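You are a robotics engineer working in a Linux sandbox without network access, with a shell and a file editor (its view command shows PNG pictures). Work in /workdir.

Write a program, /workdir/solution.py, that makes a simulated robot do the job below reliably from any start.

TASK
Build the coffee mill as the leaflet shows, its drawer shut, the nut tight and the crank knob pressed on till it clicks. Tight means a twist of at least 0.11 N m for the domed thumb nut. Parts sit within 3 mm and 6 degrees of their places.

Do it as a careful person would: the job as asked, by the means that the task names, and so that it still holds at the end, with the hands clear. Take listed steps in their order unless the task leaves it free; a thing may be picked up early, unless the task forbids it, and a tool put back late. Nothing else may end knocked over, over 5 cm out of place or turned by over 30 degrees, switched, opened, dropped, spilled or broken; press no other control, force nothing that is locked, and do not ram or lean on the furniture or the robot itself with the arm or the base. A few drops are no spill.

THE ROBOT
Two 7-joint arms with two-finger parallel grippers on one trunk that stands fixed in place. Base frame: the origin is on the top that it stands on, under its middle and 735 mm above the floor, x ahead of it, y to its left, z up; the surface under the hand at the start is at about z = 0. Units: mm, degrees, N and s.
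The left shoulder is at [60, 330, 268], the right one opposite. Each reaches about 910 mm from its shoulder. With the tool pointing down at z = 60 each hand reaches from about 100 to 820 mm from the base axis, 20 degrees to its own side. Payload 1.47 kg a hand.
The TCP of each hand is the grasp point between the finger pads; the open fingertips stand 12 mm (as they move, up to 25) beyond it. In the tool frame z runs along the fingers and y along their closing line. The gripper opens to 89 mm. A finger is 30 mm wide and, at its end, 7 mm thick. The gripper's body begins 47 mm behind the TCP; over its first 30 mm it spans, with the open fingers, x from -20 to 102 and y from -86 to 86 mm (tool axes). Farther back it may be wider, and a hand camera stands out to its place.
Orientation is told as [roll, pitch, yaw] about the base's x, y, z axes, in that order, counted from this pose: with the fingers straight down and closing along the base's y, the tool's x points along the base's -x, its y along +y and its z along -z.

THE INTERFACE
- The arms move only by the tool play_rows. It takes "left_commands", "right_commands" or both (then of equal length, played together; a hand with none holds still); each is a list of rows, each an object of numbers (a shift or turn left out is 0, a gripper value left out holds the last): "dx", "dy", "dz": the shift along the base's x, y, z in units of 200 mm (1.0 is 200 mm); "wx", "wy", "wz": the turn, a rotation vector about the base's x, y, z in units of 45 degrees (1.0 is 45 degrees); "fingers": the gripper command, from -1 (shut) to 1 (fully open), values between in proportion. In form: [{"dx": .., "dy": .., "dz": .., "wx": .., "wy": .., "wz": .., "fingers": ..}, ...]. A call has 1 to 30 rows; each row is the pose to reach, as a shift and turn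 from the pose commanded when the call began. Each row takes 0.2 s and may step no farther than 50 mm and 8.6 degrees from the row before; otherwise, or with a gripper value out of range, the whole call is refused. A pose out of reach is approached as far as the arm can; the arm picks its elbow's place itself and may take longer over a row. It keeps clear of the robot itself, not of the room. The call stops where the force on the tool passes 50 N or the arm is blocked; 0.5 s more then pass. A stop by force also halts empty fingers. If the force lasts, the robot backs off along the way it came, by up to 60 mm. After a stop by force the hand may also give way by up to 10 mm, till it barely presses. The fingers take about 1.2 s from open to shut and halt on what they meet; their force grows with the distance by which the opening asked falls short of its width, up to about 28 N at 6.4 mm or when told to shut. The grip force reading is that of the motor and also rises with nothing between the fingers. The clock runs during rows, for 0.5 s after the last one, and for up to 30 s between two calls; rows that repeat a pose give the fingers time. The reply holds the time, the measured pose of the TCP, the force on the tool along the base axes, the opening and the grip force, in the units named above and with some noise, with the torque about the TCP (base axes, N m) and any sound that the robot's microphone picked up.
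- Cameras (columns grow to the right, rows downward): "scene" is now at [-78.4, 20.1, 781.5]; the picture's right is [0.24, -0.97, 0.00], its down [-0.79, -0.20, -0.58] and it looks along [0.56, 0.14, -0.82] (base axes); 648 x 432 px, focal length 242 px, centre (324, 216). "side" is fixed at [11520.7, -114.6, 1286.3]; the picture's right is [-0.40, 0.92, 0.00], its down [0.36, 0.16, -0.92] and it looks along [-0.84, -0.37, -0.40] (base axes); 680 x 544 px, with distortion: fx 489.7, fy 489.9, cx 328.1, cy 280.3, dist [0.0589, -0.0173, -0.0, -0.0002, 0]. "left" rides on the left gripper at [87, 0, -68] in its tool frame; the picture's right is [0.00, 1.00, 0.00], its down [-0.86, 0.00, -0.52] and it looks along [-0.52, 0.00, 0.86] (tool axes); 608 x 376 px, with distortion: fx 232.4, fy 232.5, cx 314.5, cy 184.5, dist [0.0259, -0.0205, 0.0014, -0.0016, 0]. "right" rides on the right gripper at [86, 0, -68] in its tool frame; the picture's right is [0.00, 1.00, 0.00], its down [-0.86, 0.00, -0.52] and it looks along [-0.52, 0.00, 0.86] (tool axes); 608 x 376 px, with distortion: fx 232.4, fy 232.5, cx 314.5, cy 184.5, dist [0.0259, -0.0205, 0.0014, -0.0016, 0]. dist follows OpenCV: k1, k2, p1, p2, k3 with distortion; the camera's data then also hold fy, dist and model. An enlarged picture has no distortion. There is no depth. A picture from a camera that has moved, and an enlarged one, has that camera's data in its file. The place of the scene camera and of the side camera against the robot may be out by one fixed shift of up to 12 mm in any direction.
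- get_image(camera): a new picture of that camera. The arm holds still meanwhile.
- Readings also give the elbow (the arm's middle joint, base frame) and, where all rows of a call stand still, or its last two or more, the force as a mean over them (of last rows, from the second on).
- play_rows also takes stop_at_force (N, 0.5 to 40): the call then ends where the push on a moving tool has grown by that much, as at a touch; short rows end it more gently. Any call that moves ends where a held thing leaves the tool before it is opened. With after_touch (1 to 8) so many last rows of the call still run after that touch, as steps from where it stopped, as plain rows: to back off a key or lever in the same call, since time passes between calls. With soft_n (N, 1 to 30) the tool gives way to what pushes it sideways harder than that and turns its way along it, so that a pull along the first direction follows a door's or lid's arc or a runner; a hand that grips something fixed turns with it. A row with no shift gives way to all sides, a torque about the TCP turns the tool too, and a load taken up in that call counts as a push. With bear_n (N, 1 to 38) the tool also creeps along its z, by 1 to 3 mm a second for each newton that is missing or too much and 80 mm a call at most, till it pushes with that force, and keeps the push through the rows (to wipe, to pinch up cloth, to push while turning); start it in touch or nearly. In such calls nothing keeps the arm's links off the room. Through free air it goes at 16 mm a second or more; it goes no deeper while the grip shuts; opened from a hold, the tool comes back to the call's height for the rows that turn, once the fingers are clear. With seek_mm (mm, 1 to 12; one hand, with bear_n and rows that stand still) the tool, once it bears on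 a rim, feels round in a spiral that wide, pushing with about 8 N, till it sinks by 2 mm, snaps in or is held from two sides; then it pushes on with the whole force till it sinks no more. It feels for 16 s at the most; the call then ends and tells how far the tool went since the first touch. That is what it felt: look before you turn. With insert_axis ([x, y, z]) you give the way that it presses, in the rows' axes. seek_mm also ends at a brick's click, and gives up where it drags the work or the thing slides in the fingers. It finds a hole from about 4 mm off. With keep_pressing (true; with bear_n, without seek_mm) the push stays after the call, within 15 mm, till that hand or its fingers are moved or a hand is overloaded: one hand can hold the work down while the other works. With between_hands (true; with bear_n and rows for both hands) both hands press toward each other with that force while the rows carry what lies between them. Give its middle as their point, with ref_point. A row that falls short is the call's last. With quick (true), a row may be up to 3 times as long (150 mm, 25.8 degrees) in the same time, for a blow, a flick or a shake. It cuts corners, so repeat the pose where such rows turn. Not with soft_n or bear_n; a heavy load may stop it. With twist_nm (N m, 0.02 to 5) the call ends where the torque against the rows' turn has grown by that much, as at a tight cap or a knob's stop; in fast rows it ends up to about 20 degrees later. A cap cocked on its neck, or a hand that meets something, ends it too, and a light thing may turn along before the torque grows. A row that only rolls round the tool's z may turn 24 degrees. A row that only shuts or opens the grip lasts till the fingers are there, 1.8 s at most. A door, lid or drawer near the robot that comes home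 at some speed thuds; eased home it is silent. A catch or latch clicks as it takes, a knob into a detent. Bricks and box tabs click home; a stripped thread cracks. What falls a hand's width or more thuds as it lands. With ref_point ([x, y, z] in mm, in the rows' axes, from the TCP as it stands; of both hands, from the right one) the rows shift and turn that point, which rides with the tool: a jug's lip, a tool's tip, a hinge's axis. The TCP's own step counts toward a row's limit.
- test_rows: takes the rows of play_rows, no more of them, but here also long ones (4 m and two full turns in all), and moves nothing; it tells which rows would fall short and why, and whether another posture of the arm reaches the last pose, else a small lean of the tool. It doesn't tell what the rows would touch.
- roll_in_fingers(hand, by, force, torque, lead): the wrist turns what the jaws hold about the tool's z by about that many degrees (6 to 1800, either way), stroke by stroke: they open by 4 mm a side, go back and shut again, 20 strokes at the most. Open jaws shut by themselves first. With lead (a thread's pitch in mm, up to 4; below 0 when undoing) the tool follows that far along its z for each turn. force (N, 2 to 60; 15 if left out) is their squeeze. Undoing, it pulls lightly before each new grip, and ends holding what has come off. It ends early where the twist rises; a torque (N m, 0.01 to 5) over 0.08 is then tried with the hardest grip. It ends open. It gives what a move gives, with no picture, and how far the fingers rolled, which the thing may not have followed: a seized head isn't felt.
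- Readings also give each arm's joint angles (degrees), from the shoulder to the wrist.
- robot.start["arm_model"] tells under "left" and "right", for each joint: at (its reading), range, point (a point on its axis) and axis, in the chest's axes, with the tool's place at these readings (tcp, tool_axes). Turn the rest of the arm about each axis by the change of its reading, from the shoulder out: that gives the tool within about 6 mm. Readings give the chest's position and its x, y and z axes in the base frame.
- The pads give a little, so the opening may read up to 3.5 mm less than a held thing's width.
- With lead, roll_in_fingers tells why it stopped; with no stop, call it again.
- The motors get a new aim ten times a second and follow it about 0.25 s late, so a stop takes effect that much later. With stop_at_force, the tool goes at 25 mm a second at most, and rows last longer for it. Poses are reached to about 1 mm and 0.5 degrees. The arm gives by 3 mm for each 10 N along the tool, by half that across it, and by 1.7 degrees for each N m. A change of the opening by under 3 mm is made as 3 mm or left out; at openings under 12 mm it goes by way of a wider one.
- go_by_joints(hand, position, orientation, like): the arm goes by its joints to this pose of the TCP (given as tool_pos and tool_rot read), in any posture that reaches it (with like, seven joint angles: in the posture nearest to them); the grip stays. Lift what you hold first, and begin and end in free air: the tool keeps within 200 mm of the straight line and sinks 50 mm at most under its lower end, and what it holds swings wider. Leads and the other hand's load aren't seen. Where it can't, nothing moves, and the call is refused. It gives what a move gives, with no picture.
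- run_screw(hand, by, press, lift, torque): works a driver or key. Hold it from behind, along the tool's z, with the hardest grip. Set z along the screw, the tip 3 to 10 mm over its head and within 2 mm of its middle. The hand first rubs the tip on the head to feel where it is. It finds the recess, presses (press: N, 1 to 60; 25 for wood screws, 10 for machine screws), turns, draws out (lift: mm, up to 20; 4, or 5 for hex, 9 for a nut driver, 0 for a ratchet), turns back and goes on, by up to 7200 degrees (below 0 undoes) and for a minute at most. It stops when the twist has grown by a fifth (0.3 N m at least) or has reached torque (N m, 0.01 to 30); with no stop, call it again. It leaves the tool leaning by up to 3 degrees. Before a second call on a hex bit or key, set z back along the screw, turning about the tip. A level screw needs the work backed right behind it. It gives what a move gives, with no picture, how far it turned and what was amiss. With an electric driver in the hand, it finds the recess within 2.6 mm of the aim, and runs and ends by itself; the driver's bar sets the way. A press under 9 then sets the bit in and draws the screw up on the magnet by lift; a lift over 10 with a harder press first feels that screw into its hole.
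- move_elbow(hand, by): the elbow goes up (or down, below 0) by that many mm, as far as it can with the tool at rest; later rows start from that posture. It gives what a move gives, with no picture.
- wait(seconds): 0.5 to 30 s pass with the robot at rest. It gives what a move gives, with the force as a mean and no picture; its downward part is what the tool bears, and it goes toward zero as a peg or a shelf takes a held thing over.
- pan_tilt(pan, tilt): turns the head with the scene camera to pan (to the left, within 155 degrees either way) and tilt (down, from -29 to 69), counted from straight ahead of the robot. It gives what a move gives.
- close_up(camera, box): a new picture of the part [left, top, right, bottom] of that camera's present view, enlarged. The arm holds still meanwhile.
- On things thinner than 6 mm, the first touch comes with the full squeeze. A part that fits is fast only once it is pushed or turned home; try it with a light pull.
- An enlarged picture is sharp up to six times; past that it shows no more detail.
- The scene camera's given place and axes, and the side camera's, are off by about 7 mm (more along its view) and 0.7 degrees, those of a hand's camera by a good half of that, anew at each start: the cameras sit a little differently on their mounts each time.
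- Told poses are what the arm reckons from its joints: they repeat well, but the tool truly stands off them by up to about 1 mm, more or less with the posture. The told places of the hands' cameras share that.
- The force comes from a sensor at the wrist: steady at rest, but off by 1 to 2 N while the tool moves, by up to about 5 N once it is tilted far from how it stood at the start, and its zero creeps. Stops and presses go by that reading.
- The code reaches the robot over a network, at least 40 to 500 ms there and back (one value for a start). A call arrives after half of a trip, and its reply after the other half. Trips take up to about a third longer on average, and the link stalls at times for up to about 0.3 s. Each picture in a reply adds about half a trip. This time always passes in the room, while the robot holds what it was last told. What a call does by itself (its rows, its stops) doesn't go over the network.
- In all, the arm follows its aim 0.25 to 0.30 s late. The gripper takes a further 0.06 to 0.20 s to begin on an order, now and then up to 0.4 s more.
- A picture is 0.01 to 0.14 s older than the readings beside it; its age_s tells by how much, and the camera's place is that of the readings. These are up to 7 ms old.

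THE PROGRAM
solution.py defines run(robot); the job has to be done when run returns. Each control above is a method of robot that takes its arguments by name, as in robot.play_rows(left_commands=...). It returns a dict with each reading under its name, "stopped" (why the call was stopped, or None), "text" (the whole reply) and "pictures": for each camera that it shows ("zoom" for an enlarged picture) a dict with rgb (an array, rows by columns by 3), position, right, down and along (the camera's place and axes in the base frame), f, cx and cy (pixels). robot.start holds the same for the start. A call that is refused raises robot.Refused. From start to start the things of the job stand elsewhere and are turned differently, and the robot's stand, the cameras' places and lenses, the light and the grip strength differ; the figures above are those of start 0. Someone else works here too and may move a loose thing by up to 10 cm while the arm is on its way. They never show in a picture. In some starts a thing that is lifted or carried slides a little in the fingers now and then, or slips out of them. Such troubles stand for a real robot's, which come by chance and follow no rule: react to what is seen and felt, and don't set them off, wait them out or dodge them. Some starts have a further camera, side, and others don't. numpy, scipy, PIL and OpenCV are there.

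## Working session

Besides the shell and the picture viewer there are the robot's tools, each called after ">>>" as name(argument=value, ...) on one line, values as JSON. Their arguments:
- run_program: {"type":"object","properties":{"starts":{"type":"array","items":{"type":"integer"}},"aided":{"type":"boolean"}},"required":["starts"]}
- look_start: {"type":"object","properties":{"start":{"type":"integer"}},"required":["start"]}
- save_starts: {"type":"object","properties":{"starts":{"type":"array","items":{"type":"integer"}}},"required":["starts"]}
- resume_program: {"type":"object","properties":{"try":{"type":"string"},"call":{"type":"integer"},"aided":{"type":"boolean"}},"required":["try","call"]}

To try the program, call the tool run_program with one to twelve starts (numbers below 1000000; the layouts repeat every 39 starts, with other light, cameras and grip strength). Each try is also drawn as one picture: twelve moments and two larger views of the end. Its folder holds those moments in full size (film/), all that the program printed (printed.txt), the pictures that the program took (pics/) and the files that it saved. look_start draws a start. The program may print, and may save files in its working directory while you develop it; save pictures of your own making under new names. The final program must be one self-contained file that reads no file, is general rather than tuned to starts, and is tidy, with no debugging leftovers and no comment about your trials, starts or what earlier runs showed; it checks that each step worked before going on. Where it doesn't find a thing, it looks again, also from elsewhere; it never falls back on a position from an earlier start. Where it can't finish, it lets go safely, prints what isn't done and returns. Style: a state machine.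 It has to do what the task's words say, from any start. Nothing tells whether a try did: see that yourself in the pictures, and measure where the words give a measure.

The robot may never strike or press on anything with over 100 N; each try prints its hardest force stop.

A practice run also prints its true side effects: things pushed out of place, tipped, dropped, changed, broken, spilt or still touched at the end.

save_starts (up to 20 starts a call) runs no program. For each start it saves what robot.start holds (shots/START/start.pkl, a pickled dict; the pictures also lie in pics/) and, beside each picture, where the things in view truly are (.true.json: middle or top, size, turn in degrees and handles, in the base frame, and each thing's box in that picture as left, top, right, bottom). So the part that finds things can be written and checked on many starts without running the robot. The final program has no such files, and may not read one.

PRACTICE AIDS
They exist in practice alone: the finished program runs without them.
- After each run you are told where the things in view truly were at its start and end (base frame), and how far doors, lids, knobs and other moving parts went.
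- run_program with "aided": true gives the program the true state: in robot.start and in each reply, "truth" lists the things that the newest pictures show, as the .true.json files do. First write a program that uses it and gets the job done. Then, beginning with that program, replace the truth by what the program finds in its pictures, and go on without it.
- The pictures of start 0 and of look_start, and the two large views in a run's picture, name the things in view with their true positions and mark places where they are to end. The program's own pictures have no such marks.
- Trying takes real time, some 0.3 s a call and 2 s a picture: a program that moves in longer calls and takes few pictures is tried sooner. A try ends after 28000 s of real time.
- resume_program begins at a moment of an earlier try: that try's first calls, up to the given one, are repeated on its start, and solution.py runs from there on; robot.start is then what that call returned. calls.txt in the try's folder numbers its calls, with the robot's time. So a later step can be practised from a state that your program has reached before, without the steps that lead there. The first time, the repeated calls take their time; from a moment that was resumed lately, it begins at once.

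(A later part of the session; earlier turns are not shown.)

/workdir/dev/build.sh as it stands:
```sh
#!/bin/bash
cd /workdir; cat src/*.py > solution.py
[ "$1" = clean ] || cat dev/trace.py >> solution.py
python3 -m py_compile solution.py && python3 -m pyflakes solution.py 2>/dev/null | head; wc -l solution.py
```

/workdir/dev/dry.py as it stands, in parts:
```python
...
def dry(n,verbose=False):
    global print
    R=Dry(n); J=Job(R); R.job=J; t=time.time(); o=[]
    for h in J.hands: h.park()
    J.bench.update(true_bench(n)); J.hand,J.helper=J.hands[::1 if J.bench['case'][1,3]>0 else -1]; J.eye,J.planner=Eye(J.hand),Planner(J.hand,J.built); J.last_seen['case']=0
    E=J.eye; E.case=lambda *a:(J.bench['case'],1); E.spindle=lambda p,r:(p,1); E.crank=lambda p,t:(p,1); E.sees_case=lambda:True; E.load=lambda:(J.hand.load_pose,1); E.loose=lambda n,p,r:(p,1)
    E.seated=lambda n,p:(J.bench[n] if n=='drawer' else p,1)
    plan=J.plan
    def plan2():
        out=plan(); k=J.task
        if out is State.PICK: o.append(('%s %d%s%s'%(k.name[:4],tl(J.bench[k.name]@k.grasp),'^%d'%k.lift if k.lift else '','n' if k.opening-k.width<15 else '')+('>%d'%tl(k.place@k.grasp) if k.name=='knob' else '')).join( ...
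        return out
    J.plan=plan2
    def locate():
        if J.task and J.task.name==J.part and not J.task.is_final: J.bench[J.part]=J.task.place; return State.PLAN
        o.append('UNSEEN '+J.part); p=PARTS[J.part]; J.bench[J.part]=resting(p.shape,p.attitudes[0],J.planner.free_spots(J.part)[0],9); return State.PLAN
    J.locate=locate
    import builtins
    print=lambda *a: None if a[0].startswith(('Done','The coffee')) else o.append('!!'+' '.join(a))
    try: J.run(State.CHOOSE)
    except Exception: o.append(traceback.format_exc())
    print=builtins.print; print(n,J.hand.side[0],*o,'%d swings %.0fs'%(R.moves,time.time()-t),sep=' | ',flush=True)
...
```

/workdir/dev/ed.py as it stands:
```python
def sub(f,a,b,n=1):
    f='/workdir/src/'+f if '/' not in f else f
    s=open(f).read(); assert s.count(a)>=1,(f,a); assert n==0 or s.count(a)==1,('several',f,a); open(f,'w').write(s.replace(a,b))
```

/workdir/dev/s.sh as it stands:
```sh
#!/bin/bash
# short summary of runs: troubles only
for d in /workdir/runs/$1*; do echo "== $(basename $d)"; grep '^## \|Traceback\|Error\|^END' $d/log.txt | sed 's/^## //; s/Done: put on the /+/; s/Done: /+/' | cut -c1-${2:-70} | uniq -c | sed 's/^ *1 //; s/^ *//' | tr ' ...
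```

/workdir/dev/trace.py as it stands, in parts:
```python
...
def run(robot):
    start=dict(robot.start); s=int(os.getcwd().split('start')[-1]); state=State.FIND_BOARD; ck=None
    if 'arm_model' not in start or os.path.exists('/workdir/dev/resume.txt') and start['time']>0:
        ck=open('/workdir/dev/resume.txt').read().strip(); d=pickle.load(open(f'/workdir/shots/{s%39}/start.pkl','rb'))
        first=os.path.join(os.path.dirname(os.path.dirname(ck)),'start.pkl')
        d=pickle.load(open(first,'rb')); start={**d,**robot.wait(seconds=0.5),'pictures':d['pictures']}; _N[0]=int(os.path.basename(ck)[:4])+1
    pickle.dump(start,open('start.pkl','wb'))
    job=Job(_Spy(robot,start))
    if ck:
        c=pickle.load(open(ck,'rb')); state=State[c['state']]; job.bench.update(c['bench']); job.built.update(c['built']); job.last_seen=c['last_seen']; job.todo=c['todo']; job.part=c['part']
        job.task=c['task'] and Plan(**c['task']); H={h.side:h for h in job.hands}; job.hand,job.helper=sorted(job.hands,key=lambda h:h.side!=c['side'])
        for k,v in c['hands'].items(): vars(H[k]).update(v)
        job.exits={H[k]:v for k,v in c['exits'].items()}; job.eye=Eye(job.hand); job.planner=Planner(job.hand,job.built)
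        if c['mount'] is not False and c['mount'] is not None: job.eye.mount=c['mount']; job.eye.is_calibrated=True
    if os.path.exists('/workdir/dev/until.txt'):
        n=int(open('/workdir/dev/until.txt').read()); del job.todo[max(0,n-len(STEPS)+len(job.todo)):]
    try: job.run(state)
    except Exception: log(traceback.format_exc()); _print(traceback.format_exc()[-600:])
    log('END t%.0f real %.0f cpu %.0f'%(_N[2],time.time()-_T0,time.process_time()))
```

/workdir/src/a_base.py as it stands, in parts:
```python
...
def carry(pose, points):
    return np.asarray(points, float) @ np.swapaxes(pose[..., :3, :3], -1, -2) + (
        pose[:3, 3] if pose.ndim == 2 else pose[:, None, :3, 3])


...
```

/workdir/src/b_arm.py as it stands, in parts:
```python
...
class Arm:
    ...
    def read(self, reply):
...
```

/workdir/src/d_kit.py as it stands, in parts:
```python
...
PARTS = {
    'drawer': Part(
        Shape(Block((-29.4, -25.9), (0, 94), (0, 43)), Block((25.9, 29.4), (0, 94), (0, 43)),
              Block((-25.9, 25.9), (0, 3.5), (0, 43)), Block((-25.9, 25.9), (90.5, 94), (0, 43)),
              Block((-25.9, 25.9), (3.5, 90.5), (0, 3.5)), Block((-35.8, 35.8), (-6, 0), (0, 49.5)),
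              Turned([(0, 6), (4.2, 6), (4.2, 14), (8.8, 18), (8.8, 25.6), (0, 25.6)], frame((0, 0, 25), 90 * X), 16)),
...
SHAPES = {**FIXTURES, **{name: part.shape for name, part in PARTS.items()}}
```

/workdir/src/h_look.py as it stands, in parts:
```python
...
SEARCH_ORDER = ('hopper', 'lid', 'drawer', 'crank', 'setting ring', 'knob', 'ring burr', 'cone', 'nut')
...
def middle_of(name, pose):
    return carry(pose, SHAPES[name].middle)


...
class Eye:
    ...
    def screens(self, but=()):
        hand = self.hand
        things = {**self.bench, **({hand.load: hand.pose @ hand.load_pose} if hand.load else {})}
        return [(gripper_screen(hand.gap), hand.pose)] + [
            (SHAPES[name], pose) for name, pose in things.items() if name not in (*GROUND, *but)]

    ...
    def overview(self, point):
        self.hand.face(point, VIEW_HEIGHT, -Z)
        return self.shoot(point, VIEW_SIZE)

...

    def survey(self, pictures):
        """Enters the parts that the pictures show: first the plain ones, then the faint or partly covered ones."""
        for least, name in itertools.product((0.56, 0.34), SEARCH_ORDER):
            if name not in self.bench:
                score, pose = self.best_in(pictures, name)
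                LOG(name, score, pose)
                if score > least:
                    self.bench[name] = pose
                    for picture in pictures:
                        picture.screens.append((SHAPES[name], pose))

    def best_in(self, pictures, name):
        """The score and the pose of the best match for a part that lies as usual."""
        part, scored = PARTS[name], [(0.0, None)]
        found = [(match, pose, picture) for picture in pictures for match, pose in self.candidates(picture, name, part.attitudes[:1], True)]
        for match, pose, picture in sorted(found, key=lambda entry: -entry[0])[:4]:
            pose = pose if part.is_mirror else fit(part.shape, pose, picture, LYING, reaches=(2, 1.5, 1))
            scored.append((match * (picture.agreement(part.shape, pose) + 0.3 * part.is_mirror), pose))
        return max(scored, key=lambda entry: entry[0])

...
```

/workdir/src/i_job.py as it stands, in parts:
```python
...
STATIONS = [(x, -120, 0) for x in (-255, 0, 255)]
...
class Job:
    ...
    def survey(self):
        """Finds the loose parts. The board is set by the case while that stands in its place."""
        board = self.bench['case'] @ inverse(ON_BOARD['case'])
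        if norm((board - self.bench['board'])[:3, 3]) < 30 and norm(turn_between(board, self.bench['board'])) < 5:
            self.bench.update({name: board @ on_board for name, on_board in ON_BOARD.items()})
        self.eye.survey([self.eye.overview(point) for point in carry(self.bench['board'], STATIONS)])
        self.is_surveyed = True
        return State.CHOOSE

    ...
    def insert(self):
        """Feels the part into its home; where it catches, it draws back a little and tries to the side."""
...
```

View /tmp/a.png

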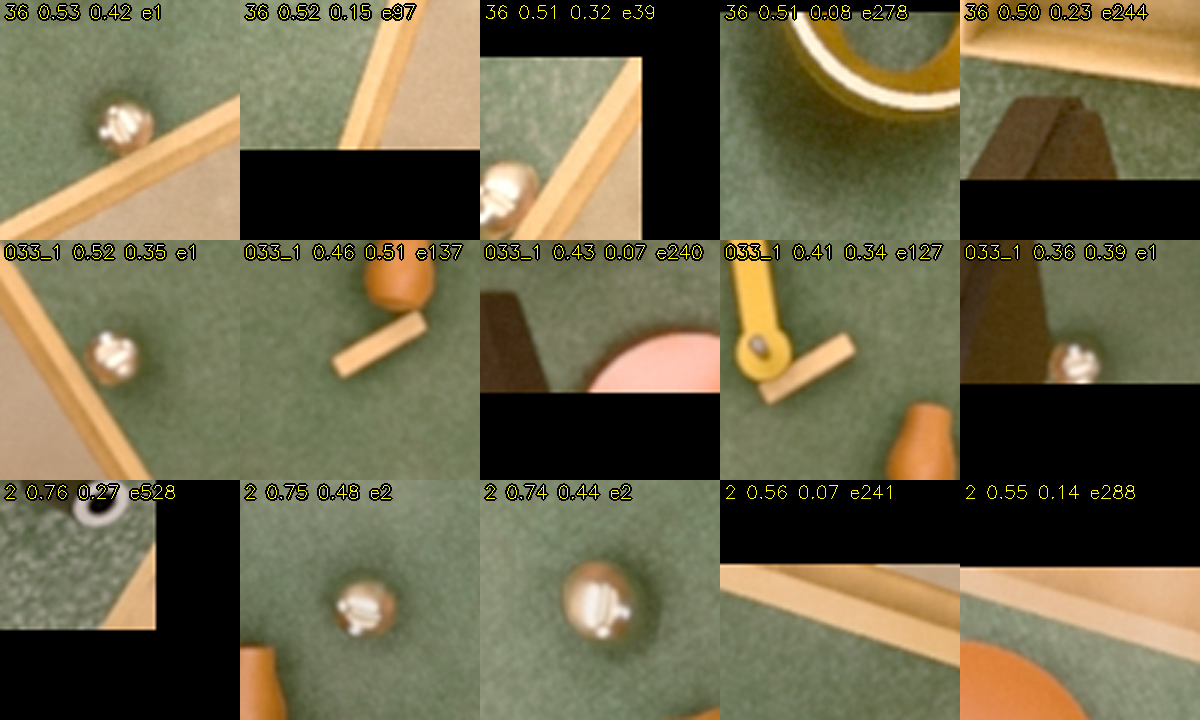

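```bash
cd /workdir; cat > /tmp/e.py <<'EOF'
import sys; sys.path.insert(0,'/workdir/dev')
from ed import sub
s=open('/workdir/src/h_look.py').read()
a=s.index("    def survey(self, pictures):"); b=s.index("    def best_in(self")
s=s[:a]+'''    def survey(self, pictures):
        """Enters the parts that the pictures show, the plain ones first. Gives the likeliest place of each."""
        places = {}
        for least, names in ((0.56, SEARCH_ORDER[:-1]), (0.47, SEARCH_ORDER)):
            for name in (name for name in names if name not in self.bench):
                score, pose = self.best_in(pictures, name)
                places[name] = middle_of(name, pose)
                if score > least:
                    self.bench[name] = pose
                    for picture in pictures:
                        picture.screens.append((SHAPES[name], pose))
        return places

'''+s[b:]
open('/workdir/src/h_look.py','w').write(s)
sub('h_look.py',"part, scored = PARTS[name], [(0.0, None)]","part, scored = PARTS[name], [(0.0, self.bench['case'])]")
sub('i_job.py',"        self.eye.survey([self.eye.overview(point) for point in carry(self.bench['board'], STATIONS)])","        self.last_seen = self.eye.survey([self.eye.overview(point) for point in carry(self.bench['board'], STATIONS)])")
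sub('/workdir/dev/dry.py',"; J.last_seen['case']=0","; J.is_surveyed=True")
sub('/workdir/dev/trace.py',"job.last_seen=c['last_seen'];","job.last_seen=c['last_seen']; job.is_surveyed=True;")
EOF
python3 /tmp/e.py; dev/build.sh; (timeout 500 python3 dev/dry.py 4 > /tmp/d1.txt 2>&1 &) ; timeout 500 python3 dev/dry.py 9; sleep 20; cat /tmp/d1.txt
```

```text
1965 solution.py
9 | r | [nut 0] | draw -20^55 | spin 0 | cone -20^34 | ring -40^14 | hopp -20 | lid -30 | sett 0 | cran 0 | nut 0 | [knob -46>-46] | knob 7>-70 | 77 swings 126s
4 | l | draw 0^48 | [cone -50] | spin 0 | cone 0^27 | ring -20^14 | hopp -20 | lid 0 | sett -30 | cran 0 | nut 10 | knob -3>-80 | 73 swings 134s
```

>>> run_program(starts=[9,4,6,8,10,14,19,27], aided=true)

```text
start 9: the program ran to its end; ended at 1057 s after 481 calls; force stops 0; side effects: none; picture: runs/037_start9/film.png
truly, at the start (base frame, mm): grounds drawer middle [448.0, -293.0, 34.0], turned -6.0 degrees; mill spindle middle [385.0, -108.0, 73.0], turned 0.0 degrees; cone burr middle [229.0, -49.0, 22.0], turned -146.0 degrees; ring burr middle [350.0, -258.0, 24.0], turned 113.0 degrees; bean hopper middle [705.0, -97.0, 31.0], turned 96.0 degrees; copper hopper lid middle [850.0, -117.0, 21.0], turned 110.0 degrees; setting ring middle [626.0, -274.0, 13.0], turned -135.0 degrees; mill crank middle [627.0, -339.0, 22.0], turned 75.0 degrees; domed thumb nut middle [556.0, -320.0, 19.0], turned 174.0 degrees; wooden crank knob middle [907.0, -229.0, 21.0], turned 172.0 degrees; coffee mill leaflet middle [545.0, 63.0, 142.0], turned 0.0 degrees; inlaid mill case middle [545.0, -152.0, 58.0], turned 0.0 degrees; coffee mill board middle [545.0, -108.0, 14.0], turned 0.0 degrees
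truly, at the end (base frame, mm): grounds drawer middle [544.0, -171.0, 44.0], turned 0.0 degrees; mill spindle middle [545.0, -153.0, 134.0], turned 172.0 degrees; cone burr middle [545.0, -153.0, 103.0], turned -16.0 degrees; ring burr middle [544.0, -153.0, 102.0], turned 11.0 degrees; bean hopper middle [543.0, -152.0, 129.0], turned 104.0 degrees; copper hopper lid middle [544.0, -152.0, 157.0], turned 37.0 degrees; setting ring middle [545.0, -152.0, 173.0], turned -41.0 degrees; mill crank middle [584.0, -153.0, 191.0], turned -1.0 degrees; domed thumb nut middle [545.0, -153.0, 196.0], turned -65.0 degrees; wooden crank knob middle [623.0, -154.0, 203.0], turned 46.0 degrees
The coffee mill is built.

start 4: the program ran to its end; ended at 1030 s after 467 calls; force stops 0; side effects: none; picture: runs/037_start4/film.png
truly, at the start (base frame, mm): grounds drawer middle [669.0, 300.0, 34.0], turned 107.0 degrees; mill spindle middle [715.0, 108.0, 73.0], turned -180.0 degrees; cone burr middle [882.0, 94.0, 22.0], turned 59.0 degrees; ring burr middle [806.0, 343.0, 24.0], turned 176.0 degrees; bean hopper middle [385.0, 108.0, 31.0], turned -180.0 degrees; copper hopper lid middle [249.0, 49.0, 21.0], turned -24.0 degrees; setting ring middle [236.0, 366.0, 13.0], turned -27.0 degrees; mill crank middle [418.0, 229.0, 22.0], turned -13.0 degrees; domed thumb nut middle [424.0, 362.0, 19.0], turned -39.0 degrees; wooden crank knob middle [374.0, 368.0, 21.0], turned -77.0 degrees; coffee mill leaflet middle [555.0, -62.0, 142.0], turned -180.0 degrees; inlaid mill case middle [555.0, 152.0, 58.0], turned -180.0 degrees; coffee mill board middle [555.0, 108.0, 14.0], turned -180.0 degrees
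truly, at the end (base frame, mm): grounds drawer middle [555.0, 171.0, 44.0], turned -180.0 degrees; mill spindle middle [555.0, 154.0, 134.0], turned 173.0 degrees; cone burr middle [555.0, 153.0, 103.0], turned -97.0 degrees; ring burr middle [555.0, 152.0, 102.0], turned -151.0 degrees; bean hopper middle [556.0, 153.0, 129.0], turned -56.0 degrees; copper hopper lid middle [556.0, 153.0, 157.0], turned 8.0 degrees; setting ring middle [555.0, 153.0, 173.0], turned 32.0 degrees; mill crank middle [516.0, 153.0, 191.0], turned -180.0 degrees; domed thumb nut middle [555.0, 154.0, 196.0], turned -118.0 degrees; wooden crank knob middle [477.0, 153.0, 203.0], turned -13.0 degrees
The coffee mill is built.

start 6: the program ran to its end; ended at 1339 s after 549 calls; force stops 0; side effects: none; picture: runs/037_start6/film.png
truly, at the start (base frame, mm): grounds drawer middle [354.0, -258.0, 34.0], turned -5.0 degrees; mill spindle middle [385.0, -108.0, 73.0], turned 0.0 degrees; cone burr middle [452.0, -111.0, 22.0], turned 102.0 degrees; ring burr middle [232.0, -246.0, 24.0], turned -124.0 degrees; bean hopper middle [710.0, -123.0, 31.0], turned 6.0 degrees; copper hopper lid middle [839.0, -39.0, 21.0], turned -136.0 degrees; setting ring middle [469.0, -373.0, 13.0], turned 134.0 degrees; mill crank middle [888.0, -258.0, 22.0], turned 103.0 degrees; domed thumb nut middle [551.0, -252.0, 19.0], turned -160.0 degrees; wooden crank knob middle [527.0, -380.0, 21.0], turned 169.0 degrees; coffee mill leaflet middle [545.0, 63.0, 142.0], turned 0.0 degrees; inlaid mill case middle [545.0, -152.0, 58.0], turned 0.0 degrees; coffee mill board middle [545.0, -108.0, 14.0], turned 0.0 degrees
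truly, at the end (base frame, mm): grounds drawer middle [545.0, -171.0, 44.0], turned 0.0 degrees; mill spindle middle [544.0, -153.0, 133.0], turned 172.0 degrees; cone burr middle [545.0, -154.0, 103.0], turned 30.0 degrees; ring burr middle [545.0, -153.0, 102.0], turned 85.0 degrees; bean hopper middle [544.0, -153.0, 129.0], turned 22.0 degrees; copper hopper lid middle [544.0, -153.0, 157.0], turned -52.0 degrees; setting ring middle [544.0, -153.0, 173.0], turned 172.0 degrees; mill crank middle [583.0, -153.0, 191.0], turned 0.0 degrees; domed thumb nut middle [544.0, -153.0, 196.0], turned -76.0 degrees; wooden crank knob middle [622.0, -153.0, 204.0], turned -141.0 degrees
The coffee mill is built.

start 8: the program ran to its end; ended at 1154 s after 589 calls; force stops 0; side effects: none; picture: runs/037_start8/film.png
truly, at the start (base frame, mm): grounds drawer middle [688.0, 205.0, 34.0], turned -164.0 degrees; mill spindle middle [715.0, 108.0, 73.0], turned -180.0 degrees; cone burr middle [785.0, 97.0, 22.0], turned -112.0 degrees; ring burr middle [919.0, 262.0, 24.0], turned 18.0 degrees; bean hopper middle [385.0, 108.0, 31.0], turned -180.0 degrees; copper hopper lid middle [246.0, 89.0, 21.0], turned 14.0 degrees; setting ring middle [388.0, 256.0, 13.0], turned -144.0 degrees; mill crank middle [473.0, 314.0, 22.0], turned 10.0 degrees; domed thumb nut middle [279.0, 179.0, 19.0], turned 173.0 degrees; wooden crank knob middle [194.0, 208.0, 21.0], turned 169.0 degrees; coffee mill leaflet middle [555.0, -63.0, 142.0], turned 180.0 degrees; inlaid mill case middle [555.0, 152.0, 58.0], turned 180.0 degrees; coffee mill board middle [555.0, 108.0, 14.0], turned 180.0 degrees
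truly, at the end (base frame, mm): grounds drawer middle [555.0, 171.0, 44.0], turned -180.0 degrees; mill spindle middle [555.0, 153.0, 134.0], turned 173.0 degrees; cone burr middle [556.0, 153.0, 103.0], turned -102.0 degrees; ring burr middle [556.0, 152.0, 102.0], turned -63.0 degrees; bean hopper middle [557.0, 152.0, 129.0], turned -102.0 degrees; copper hopper lid middle [556.0, 153.0, 157.0], turned 53.0 degrees; setting ring middle [555.0, 153.0, 173.0], turned -175.0 degrees; mill crank middle [516.0, 153.0, 191.0], turned -179.0 degrees; domed thumb nut middle [555.0, 153.0, 196.0], turned 81.0 degrees; wooden crank knob middle [477.0, 152.0, 203.0], turned -129.0 degrees
The coffee mill is built.

start 10: the program ran to its end; ended at 1128 s after 433 calls; force stops 0; side effects: none; picture: runs/037_start10/film.png
truly, at the start (base frame, mm): grounds drawer middle [446.0, -324.0, 34.0], turned 63.0 degrees; mill spindle middle [385.0, -108.0, 73.0], turned 0.0 degrees; cone burr middle [222.0, -57.0, 22.0], turned -118.0 degrees; ring burr middle [318.0, -215.0, 24.0], turned 136.0 degrees; bean hopper middle [707.0, -127.0, 31.0], turned 159.0 degrees; copper hopper lid middle [855.0, -103.0, 21.0], turned -167.0 degrees; setting ring middle [602.0, -267.0, 13.0], turned 144.0 degrees; mill crank middle [731.0, -250.0, 26.0], turned 167.0 degrees; domed thumb nut middle [620.0, -353.0, 19.0], turned 89.0 degrees; wooden crank knob middle [868.0, -305.0, 21.0], turned -79.0 degrees; coffee mill leaflet middle [545.0, 63.0, 142.0], turned 0.0 degrees; inlaid mill case middle [545.0, -152.0, 58.0], turned 0.0 degrees; coffee mill board middle [545.0, -108.0, 14.0], turned 0.0 degrees
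truly, at the end (base frame, mm): grounds drawer middle [545.0, -171.0, 44.0], turned 0.0 degrees; mill spindle middle [545.0, -153.0, 133.0], turned 173.0 degrees; cone burr middle [545.0, -153.0, 103.0], turned 24.0 degrees; ring burr middle [545.0, -153.0, 102.0], turned 164.0 degrees; bean hopper middle [545.0, -153.0, 129.0], turned 163.0 degrees; copper hopper lid middle [544.0, -153.0, 157.0], turned -128.0 degrees; setting ring middle [544.0, -153.0, 173.0], turned 107.0 degrees; mill crank middle [583.0, -153.0, 191.0], turned 1.0 degrees; domed thumb nut middle [545.0, -153.0, 196.0], turned -147.0 degrees; wooden crank knob middle [623.0, -152.0, 204.0], turned -155.0 degrees
The coffee mill is built.

start 14: the program ran to its end; ended at 1194 s after 553 calls; force stops 0; side effects: none; picture: runs/037_start14/film.png
truly, at the start (base frame, mm): grounds drawer middle [567.0, 312.0, 34.0], turned -108.0 degrees; mill spindle middle [715.0, 108.0, 73.0], turned -180.0 degrees; cone burr middle [855.0, 111.0, 22.0], turned 81.0 degrees; ring burr middle [727.0, 361.0, 24.0], turned 86.0 degrees; bean hopper middle [370.0, 131.0, 31.0], turned -4.0 degrees; copper hopper lid middle [208.0, 79.0, 21.0], turned 59.0 degrees; setting ring middle [417.0, 363.0, 13.0], turned 80.0 degrees; mill crank middle [301.0, 243.0, 22.0], turned 129.0 degrees; domed thumb nut middle [187.0, 279.0, 19.0], turned -104.0 degrees; wooden crank knob middle [320.0, 354.0, 21.0], turned 138.0 degrees; coffee mill leaflet middle [555.0, -62.0, 142.0], turned -180.0 degrees; inlaid mill case middle [555.0, 152.0, 58.0], turned -180.0 degrees; coffee mill board middle [555.0, 108.0, 14.0], turned -180.0 degrees
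truly, at the end (base frame, mm): grounds drawer middle [554.0, 171.0, 44.0], turned -180.0 degrees; mill spindle middle [555.0, 154.0, 134.0], turned 171.0 degrees; ring burr middle [555.0, 152.0, 102.0], turned 74.0 degrees; bean hopper middle [556.0, 153.0, 129.0], turned 41.0 degrees; copper hopper lid middle [556.0, 153.0, 157.0], turned 106.0 degrees; setting ring middle [556.0, 154.0, 173.0], turned 39.0 degrees; mill crank middle [516.0, 154.0, 191.0], turned 179.0 degrees; domed thumb nut middle [555.0, 154.0, 196.0], turned 96.0 degrees; wooden crank knob middle [477.0, 155.0, 203.0], turned 150.0 degrees
The coffee mill is built.

start 19: the program ran to its end; ended at 1178 s after 600 calls; force stops 0; side effects: none; picture: runs/037_start19/film.png
truly, at the start (base frame, mm): grounds drawer middle [677.0, 296.0, 34.0], turned -149.0 degrees; mill spindle middle [715.0, 108.0, 73.0], turned 180.0 degrees; cone burr middle [798.0, 66.0, 22.0], turned 104.0 degrees; ring burr middle [892.0, 284.0, 24.0], turned 101.0 degrees; bean hopper middle [367.0, 108.0, 31.0], turned -89.0 degrees; copper hopper lid middle [235.0, 125.0, 21.0], turned -178.0 degrees; setting ring middle [446.0, 342.0, 13.0], turned -76.0 degrees; mill crank middle [316.0, 219.0, 26.0], turned 155.0 degrees; domed thumb nut middle [562.0, 350.0, 19.0], turned 31.0 degrees; wooden crank knob middle [223.0, 329.0, 21.0], turned -1.0 degrees; coffee mill leaflet middle [555.0, -63.0, 142.0], turned 180.0 degrees; inlaid mill case middle [555.0, 152.0, 58.0], turned 180.0 degrees; coffee mill board middle [555.0, 108.0, 14.0], turned 180.0 degrees
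truly, at the end (base frame, mm): grounds drawer middle [555.0, 171.0, 44.0], turned -180.0 degrees; mill spindle middle [555.0, 154.0, 133.0], turned 172.0 degrees; ring burr middle [556.0, 153.0, 102.0], turned 129.0 degrees; bean hopper middle [556.0, 153.0, 129.0], turned -43.0 degrees; copper hopper lid middle [556.0, 154.0, 157.0], turned -140.0 degrees; setting ring middle [556.0, 154.0, 173.0], turned -104.0 degrees; mill crank middle [517.0, 154.0, 191.0], turned 180.0 degrees; domed thumb nut middle [555.0, 154.0, 196.0], turned 23.0 degrees; wooden crank knob middle [477.0, 154.0, 204.0], turned -117.0 degrees
The coffee mill is built.

start 27: the program ran to its end; ended at 1342 s after 625 calls; force stops 0; side effects: none; picture: runs/037_start27/film.png
truly, at the start (base frame, mm): grounds drawer middle [196.0, -198.0, 34.0], turned 179.0 degrees; mill spindle middle [385.0, -108.0, 73.0], turned 0.0 degrees; cone burr middle [351.0, -70.0, 22.0], turned 174.0 degrees; ring burr middle [494.0, -306.0, 24.0], turned -165.0 degrees; bean hopper middle [695.0, -140.0, 31.0], turned 51.0 degrees; copper hopper lid middle [892.0, -116.0, 21.0], turned -120.0 degrees; setting ring middle [590.0, -331.0, 13.0], turned 177.0 degrees; mill crank middle [605.0, -354.0, 26.0], turned 34.0 degrees; domed thumb nut middle [749.0, -261.0, 19.0], turned -52.0 degrees; wooden crank knob middle [621.0, -263.0, 21.0], turned 37.0 degrees; coffee mill leaflet middle [545.0, 63.0, 142.0], turned 0.0 degrees; inlaid mill case middle [545.0, -152.0, 58.0], turned 0.0 degrees; coffee mill board middle [545.0, -108.0, 14.0], turned 0.0 degrees
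truly, at the end (base frame, mm): grounds drawer middle [545.0, -171.0, 44.0], turned 0.0 degrees; mill spindle middle [544.0, -153.0, 133.0], turned 174.0 degrees; cone burr middle [545.0, -153.0, 103.0], turned -68.0 degrees; ring burr middle [544.0, -153.0, 102.0], turned -145.0 degrees; bean hopper middle [543.0, -153.0, 129.0], turned 60.0 degrees; copper hopper lid middle [544.0, -153.0, 157.0], turned -173.0 degrees; setting ring middle [544.0, -153.0, 173.0], turned -82.0 degrees; mill crank middle [583.0, -153.0, 191.0], turned 1.0 degrees; domed thumb nut middle [544.0, -153.0, 196.0], turned 124.0 degrees; wooden crank knob middle [622.0, -152.0, 204.0], turned 66.0 degrees
The coffee mill is built.
```

```bash
cd /workdir; dev/s.sh 037 80; grep -h "seated cone\|seated ring" runs/037_start14/log.txt runs/037_start19/log.txt | cut -c1-140; ls runs/037_start14; grep -c "thud" runs/037*/log.txt
```

```text
== 037_start10
+put in the drawer|+shut the drawer|+set in the spindle|+cone burr|+ring burr|+hopper|+lid|+setting ring|+crank|+nut|+tighten the nut|+knob|+click the knob home|+turn the crank as the leaflet shows|+see that the drawer is still shut|The coffee mill is built.|END t1128 real 1963 cpu 184|
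== 037_start14
+put in the drawer|+shut the drawer|+set in the spindle|+cone burr|+ring burr|+hopper|+lid|+setting ring|+crank|+nut|+tighten the nut|ALIGN: the knob slipped out of the fingers|3 ALIGN: no free way was found|RECOVER: the knob slipped out of the fingers|+knob|+click the knob home|+turn the crank as the leaflet shows|+see that the drawer is still shut|The coffee mill is built.|END t1194 real 2093 cpu 224|
== 037_start19
+put in the drawer|+shut the drawer|+set in the spindle|+cone burr|+ring burr|+hopper|+lid|+setting ring|INSERT: the crank caught 10 mm before its place|INSERT: the crank slipped out of the fingers|CHECK: the crank is not seen on the mill|+crank|+nut|+tighten the nut|+knob|+click the knob home|+turn the crank as the leaflet shows|+see that the drawer is still shut|The coffee mill is built.|END t1178 real 2246 cpu 220|
== 037_start27
PICK: the crank lies otherwise than it seemed|PICK: the fingers met something on their way in|ALIGN: the drawer slipped out of the fingers|+put in the drawer|+shut the drawer|+set in the spindle|+cone burr|+ring burr|+hopper|+lid|+setting ring|+crank|+nut|+tighten the nut|+knob|+click the knob home|+turn the crank as the leaflet shows|+see that the drawer is still shut|The coffee mill is built.|END t1342 real 2359 cpu 363|
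== 037_start4
+put in the drawer|+shut the drawer|+set in the spindle|+cone burr|+ring burr|+hopper|+lid|+setting ring|+crank|+nut|+tighten the nut|+knob|+click the knob home|+turn the crank as the leaflet shows|+see that the drawer is still shut|The coffee mill is built.|END t1030 real 1964 cpu 222|
== 037_start6
+put in the drawer|+shut the drawer|+set in the spindle|+cone burr|+ring burr|+hopper|+lid|+setting ring|+crank|+nut|+tighten the nut|+knob|+click the knob home|+turn the crank as the leaflet shows|+see that the drawer is still shut|The coffee mill is built.|END t1338 real 2257 cpu 273|
== 037_start8
+put in the drawer|+shut the drawer|+set in the spindle|+cone burr|+ring burr|+hopper|+lid|+setting ring|ALIGN: the crank slipped out of the fingers|+crank|+nut|+tighten the nut|+knob|+click the knob home|+turn the crank as the leaflet shows|+see that the drawer is still shut|The coffee mill is built.|END t1154 real 1972 cpu 234|
== 037_start9
+put in the drawer|+shut the drawer|+set in the spindle|+cone burr|PICK: the ring burr is not where it was seen|+ring burr|+hopper|+lid|+setting ring|+crank|+nut|+tighten the nut|+knob|+click the knob home|+turn the crank as the leaflet shows|+see that the drawer is still shut|The coffee mill is built.|END t1057 real 1978 cpu 246|
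  P54 seated cone 1.00 [554.4 152.1 89.7] y-180.0 t0.5  | err [-0.6 -0.8 -0.8] true y35.0 t0 0.6s
  P59 seated ring burr 0.95 [554.1 152.8 87.0] y-179.1 t0.3  | err [0.1 -0.2 -0.0] true y75.0 t0 0.5s
  P32 seated cone 0.98 [554.9 154.0 90.4] y-179.9 t0.2  | err [-1.0 1.0 -0.1] true y48.0 t0 0.7s
  P37 seated ring burr 0.95 [554.0 151.9 85.7] y-179.3 t0.3  | err [-0.9 -1.2 -1.3] true y125.0 t0 0.6s
c
calls.txt
film
film.png
k
log.txt
pics
printed.txt
solution.py
start.pkl
v
runs/037_start10/log.txt:0
runs/037_start14/log.txt:0
runs/037_start19/log.txt:1
runs/037_start27/log.txt:0
runs/037_start4/log.txt:0
runs/037_start6/log.txt:0
runs/037_start8/log.txt:1
runs/037_start9/log.txt:0
```

View /workdir/runs/037_start14/film.png

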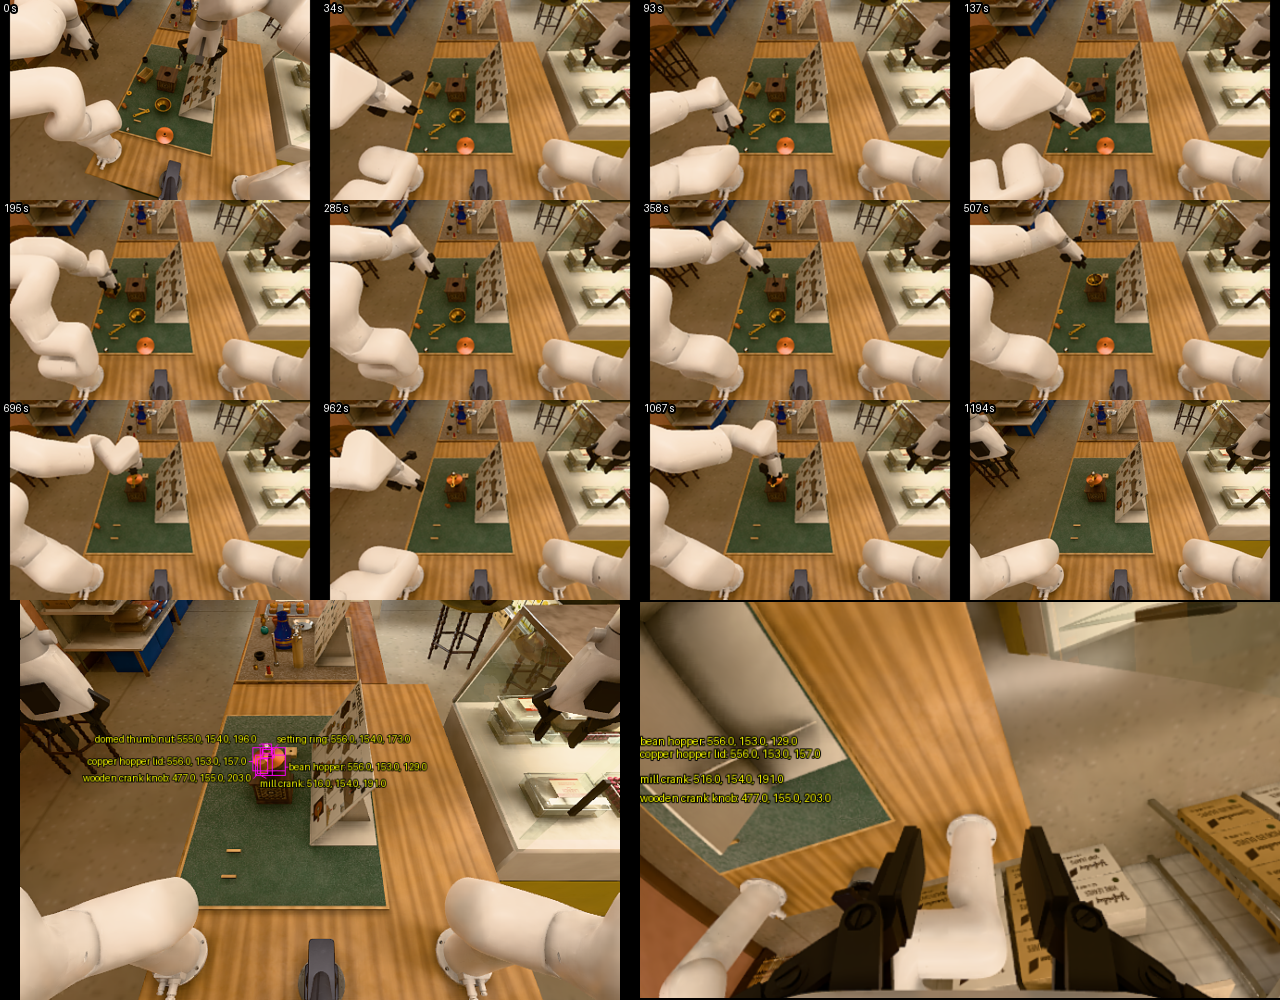

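```bash
cd /workdir; awk '/Done: tighten/{f=1} /Done: put on the knob/{f=0} f' runs/037_start14/log.txt | cut -c1-190 | grep -v "^CHOOSE" | head -130
```

```text
## Done: tighten the nut
PLAN nut call 401 t926 real 1693 cpu 175
  plan knob final tilt 17>-53 lift 0.0 w 27 47 [] at [325 361 39] to [485 156 210]
PICK knob call 401 t926 real 1697 cpu 179
    402 l play1 t931 [359.6 439.8 417.8] [-0 0 -160] F [0.3 -0.2 -0.5] g 47.3 
    403 l go_b t933 [336.0 377.6 100.4] [-0 -18 -124] F [-0.3 -0.1 -0.3] g 47.3 
  P91 loose knob 0.88 [309.2 339.7 17.4] y53.8 t77.3  | err [-0.8 -0.5 0.2] true y138.0 t77 0.6s
    406 l play1 t936 [336.9 377.4 100.2] [0 -17 -126] F [-0.1 0.0 -0.3] g 47.3 
    407 l play14f t940 [325.8 362.2 38.4] [0 -17 -126] F [-0.5 -0.1 -0.4] g 47.3 
    408 l play5 t941 [325.5 362.2 38.2] [0 -17 -126] F [-0.5 -0.1 -0.6] g 47.3 
    409 l play1 t943 [325.5 362.2 38.2] [0 -17 -126] F [-0.6 -0.2 -0.2] g 26.8 
    410 l play5f t945 [325.0 361.9 59.0] [0 -17 -126] F [-0.5 -0.1 -0.7] g 26.8 
ALIGN knob call 410 t945 real 1715 cpu 180
    411 l go_b t948 [421.8 254.4 153.9] [11 19 133] F [-0.6 0.0 -0.9] g 0.0 stopped (left hand): the held thing left the tool; the commanded pose is now the measured one
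## ALIGN: the knob slipped out of the fingers
RECOVER knob call 411 t948 real 1721 cpu 181
    412 l play1 t950 [420.8 254.5 153.0] [11 19 133] F [-0.4 -0.5 -0.7] g 46.8 
LOCATE knob call 412 t950 real 1722 cpu 181
    413 l go_b t952 [345.1 275.1 326.1] [-0 20 165] F [0.3 -0.3 -0.7] g 46.8 
  P92 candidates knob 0.78 [459 203 21] t77 0.62 [453 200 26] t0 0.53 [456 197 26] t180 0.39 [148 -74 12] t77 true [457.0, 203.0, 21.0] 78
  P93 loose knob 0.96 [468.4 216.0 17.5] y-126.0 t77.4  | err [1.4 -0.8 0.3] true y-79.0 t78 0.6s
  P94 loose knob 0.50 [454.4 199.4 9.0] y0.3 t0.0  | err [-2.6 -3.6 5.5] true y-79.0 t78 0.5s
  P95 loose knob 0.50 [454.7 197.3 44.0] y-180.0 t180.0  | err [-2.3 -5.7 5.5] true y-79.0 t78 0.5s
    422 l go_b t966 [386.1 160.6 104.2] [-0 30 -150] F [0.2 -0.2 -0.7] g 46.8 
  P97 loose knob 0.98 [467.5 217.1 17.4] y-126.0 t77.4  | err [0.5 0.3 0.2] true y-79.0 t78 0.6s
  P98 loose knob 0.45 [449.9 198.1 -0.3] y1.8 t8.9  | err [-4.4 -5.0 -4.1] true y-79.0 t78 0.6s
PLAN knob call 428 t966 real 1753 cpu 188
  plan knob final tilt -47>22 lift 0.0 w 27 47 [] at [450 196 42] to [491 149 212]
PICK knob call 428 t966 real 1754 cpu 189
    429 l play1 t976 [386.2 160.7 104.5] [0 30 -150] F [0.1 -0.2 -0.7] g 46.8 
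    430 l go_b t978 [418.0 160.0 85.1] [11 47 -116] F [0.5 -0.1 -0.8] g 46.8 
  P99 loose knob 0.97 [467.0 217.3 17.3] y-125.7 t77.4  | err [0.0 0.4 0.1] true y-79.0 t78 0.6s
    433 l play1 t981 [417.7 160.1 85.5] [11 47 -116] F [0.4 -0.1 -0.3] g 46.8 
    434 l play14f t984 [449.4 196.2 41.9] [11 47 -116] F [0.5 -0.1 -0.4] g 46.8 
    435 l play5 t986 [448.6 196.0 41.8] [11 47 -116] F [0.2 -0.2 -0.6] g 46.8 
    436 l play1 t988 [449.5 196.1 41.5] [11 47 -116] F [0.1 -0.3 -0.4] g 26.5 
    437 l play5f t990 [449.3 196.4 61.8] [11 47 -116] F [0.3 -0.2 -0.6] g 26.5 
ALIGN knob call 437 t990 real 1771 cpu 190
## ALIGN: no free way was found
RECOVER knob call 437 t990 real 1772 cpu 191
ALIGN knob call 437 t990 real 1772 cpu 191
## ALIGN: no free way was found
RECOVER knob call 437 t990 real 1773 cpu 192
ALIGN knob call 437 t990 real 1773 cpu 192
## ALIGN: no free way was found
RECOVER knob call 437 t990 real 1774 cpu 193
SET_ASIDE knob call 437 t990 real 1774 cpu 193
    438 l play2 t995 [439.7 221.8 61.6] [-8 43 -131] F [0.3 -0.3 -0.7] g 26.5 
    439 l play2 t997 [435.1 232.7 101.8] [-16 39 -137] F [0.4 -0.1 -0.4] g 26.5 
    440 l play3 t998 [417.9 256.6 121.4] [-28 23 -148] F [0.3 0.0 -0.7] g 26.5 
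    441 l go_b t1002 [400.9 263.7 80.5] [12 -0 170] F [0.2 -0.2 -0.7] g 0.0 stopped (left hand): the held thing left the tool; the commanded pose is now the measured one
## RECOVER: the knob slipped out of the fingers
RECOVER knob call 441 t1002 real 1791 cpu 195
    442 l play1 t1004 [400.3 263.5 80.5] [12 0 170] F [-0.2 0.1 -0.5] g 47.3 
LOCATE knob call 442 t1004 real 1793 cpu 195
    443 l go_b t1006 [324.5 284.2 326.2] [0 20 165] F [0.2 -0.4 -0.7] g 47.3 
  P100 candidates knob 0.99 [378 260 26] t0 0.84 [378 260 26] t180 0.46 [384 263 21] t77 0.40 [151 -68 12] t77 true [377.0, 261.0, 27.0] 0
  P101 loose knob 1.00 [377.5 259.9 9.0] y-0.8 t0.0  | err [0.5 -1.1 -0.5] true y176.0 t0 0.5s
  P102 loose knob 0.60 [377.6 259.2 60.7] y179.1 t178.5  | err [0.5 -1.4 16.2] true y176.0 t0 0.5s
  P103 loose knob 0.59 [399.5 263.1 17.5] y-171.2 t77.4  | err [5.6 -0.5 -5.6] true y176.0 t0 0.5s
    452 l go_b t1020 [387.0 262.2 143.6] [0 -10 15] F [0.2 -0.3 -0.4] g 47.3 
  P105 loose knob 0.41 [401.5 269.3 17.5] y-157.7 t77.4  | err [8.7 1.8 -5.6] true y176.0 t0 0.5s
  P106 loose knob 0.99 [376.9 260.5 9.0] y0.7 t0.2  | err [-0.2 -0.5 -0.5] true y176.0 t0 0.5s
PLAN knob call 458 t1020 real 1821 cpu 202
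  plan knob final tilt 10>2 lift 0.0 w 27 47 [] at [380 260 48] to [474 146 217]
PICK knob call 458 t1020 real 1829 cpu 210
    459 l play1 t1036 [387.1 262.3 143.8] [-0 -10 15] F [0.1 -0.4 -0.4] g 47.3 
    460 l go_b t1039 [390.7 260.6 172.2] [2 -6 145] F [-0.1 -0.3 -0.5] g 47.3 
    461 l go_b t1041 [390.6 258.5 112.0] [-0 -10 173] F [-0.2 0.0 -0.5] g 47.3 
  P107 loose knob 0.99 [377.2 260.7 8.8] y2.2 t0.0  | err [0.2 -0.3 -0.7] true y176.0 t0 0.5s
    464 l play1 t1044 [391.6 259.6 112.4] [-0 -10 175] F [-0.3 -0.2 -0.5] g 47.3 
    465 l play14f t1047 [379.6 260.3 48.4] [-0 -10 175] F [0.0 -0.1 -0.3] g 47.3 
    466 l play5 t1049 [379.8 260.1 48.3] [-0 -10 175] F [0.0 -0.2 -0.2] g 47.3 
    467 l play1 t1050 [379.9 260.1 48.3] [-0 -10 175] F [0.0 -0.3 -0.3] g 26.0 
    468 l play5f t1052 [380.8 260.4 68.8] [-0 -10 175] F [-0.2 -0.2 -0.6] g 26.0 
ALIGN knob call 468 t1052 real 1855 cpu 211
    469 l go_b t1054 [403.2 186.4 248.5] [-4 -2 154] F [0.0 0.3 -0.8] g 26.0 
  P108 load knob 0.95 [405.8 187.9 209.2] y-16.6 t7.0 moved [-0.4 0.1 0.0] [-0.9 -1.3 -3.0] | err [-0.3 -0.1 -1.4] true y154.0 t8 1.5s
  P109 crank crank 0.97 [553.5 150.0 178.0] y-179.0 t0.4  | err [-0.1 -1.6 0.4] true y-178.0 t1 0.6s
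    474 l go_b t1061 [471.4 147.1 258.6] [-4 -1 150] F [0.0 0.0 -0.7] g 26.0 
INSERT knob call 474 t1061 real 1871 cpu 213
    475 l play3f t1062 [471.0 147.1 247.3] [-4 -1 150] F [0.2 0.0 -0.4] g 26.0 
    476 l play5 t1065 [472.0 147.1 247.0] [-4 -1 150] F [0.1 -0.5 -0.6] g 26.0 
    477 l play12f t1067 [471.3 146.9 240.5] [-4 -1 150] F [-0.2 -0.2 -0.7] g 26.0 TOUCH
    478 l play1 t1068 [471.4 146.8 244.0] [-4 -1 150] F [0.0 -0.1 -0.9] g 26.0 
    479 l play5 t1070 [470.4 148.0 243.9] [-4 -1 150] F [-0.1 -0.2 -0.7] g 26.0 
    480 l play10f t1072 [470.7 147.6 223.6] [-4 -1 150] F [-0.8 -0.3 1.1] g 26.0 
    481 l play1 t1074 [470.4 147.6 222.9] [-4 -1 150] F [0.0 0.0 -0.5] g 46.8 
    482 l play3 t1075 [470.0 142.1 288.3] [-4 -1 150] F [0.0 -0.2 -0.6] g 46.8 
CHECK knob call 482 t1075 real 1902 cpu 213
    483 l go_b t1078 [475.9 232.1 332.9] [-0 -40 -90] F [-0.9 -0.3 -0.5] g 46.8 
  P110 case case 0.84 [554.9 154.9 9.0] y-179.7 t0.0  | err [-0.1 2.2 0.0] true y-180.0 t0 0.5s
  P111 seated knob 0.97 [473.5 150.0 184.0] y-178.9 t1.9  | err [-0.1 0.8 -1.5] true y153.0 t2 0.5s
```

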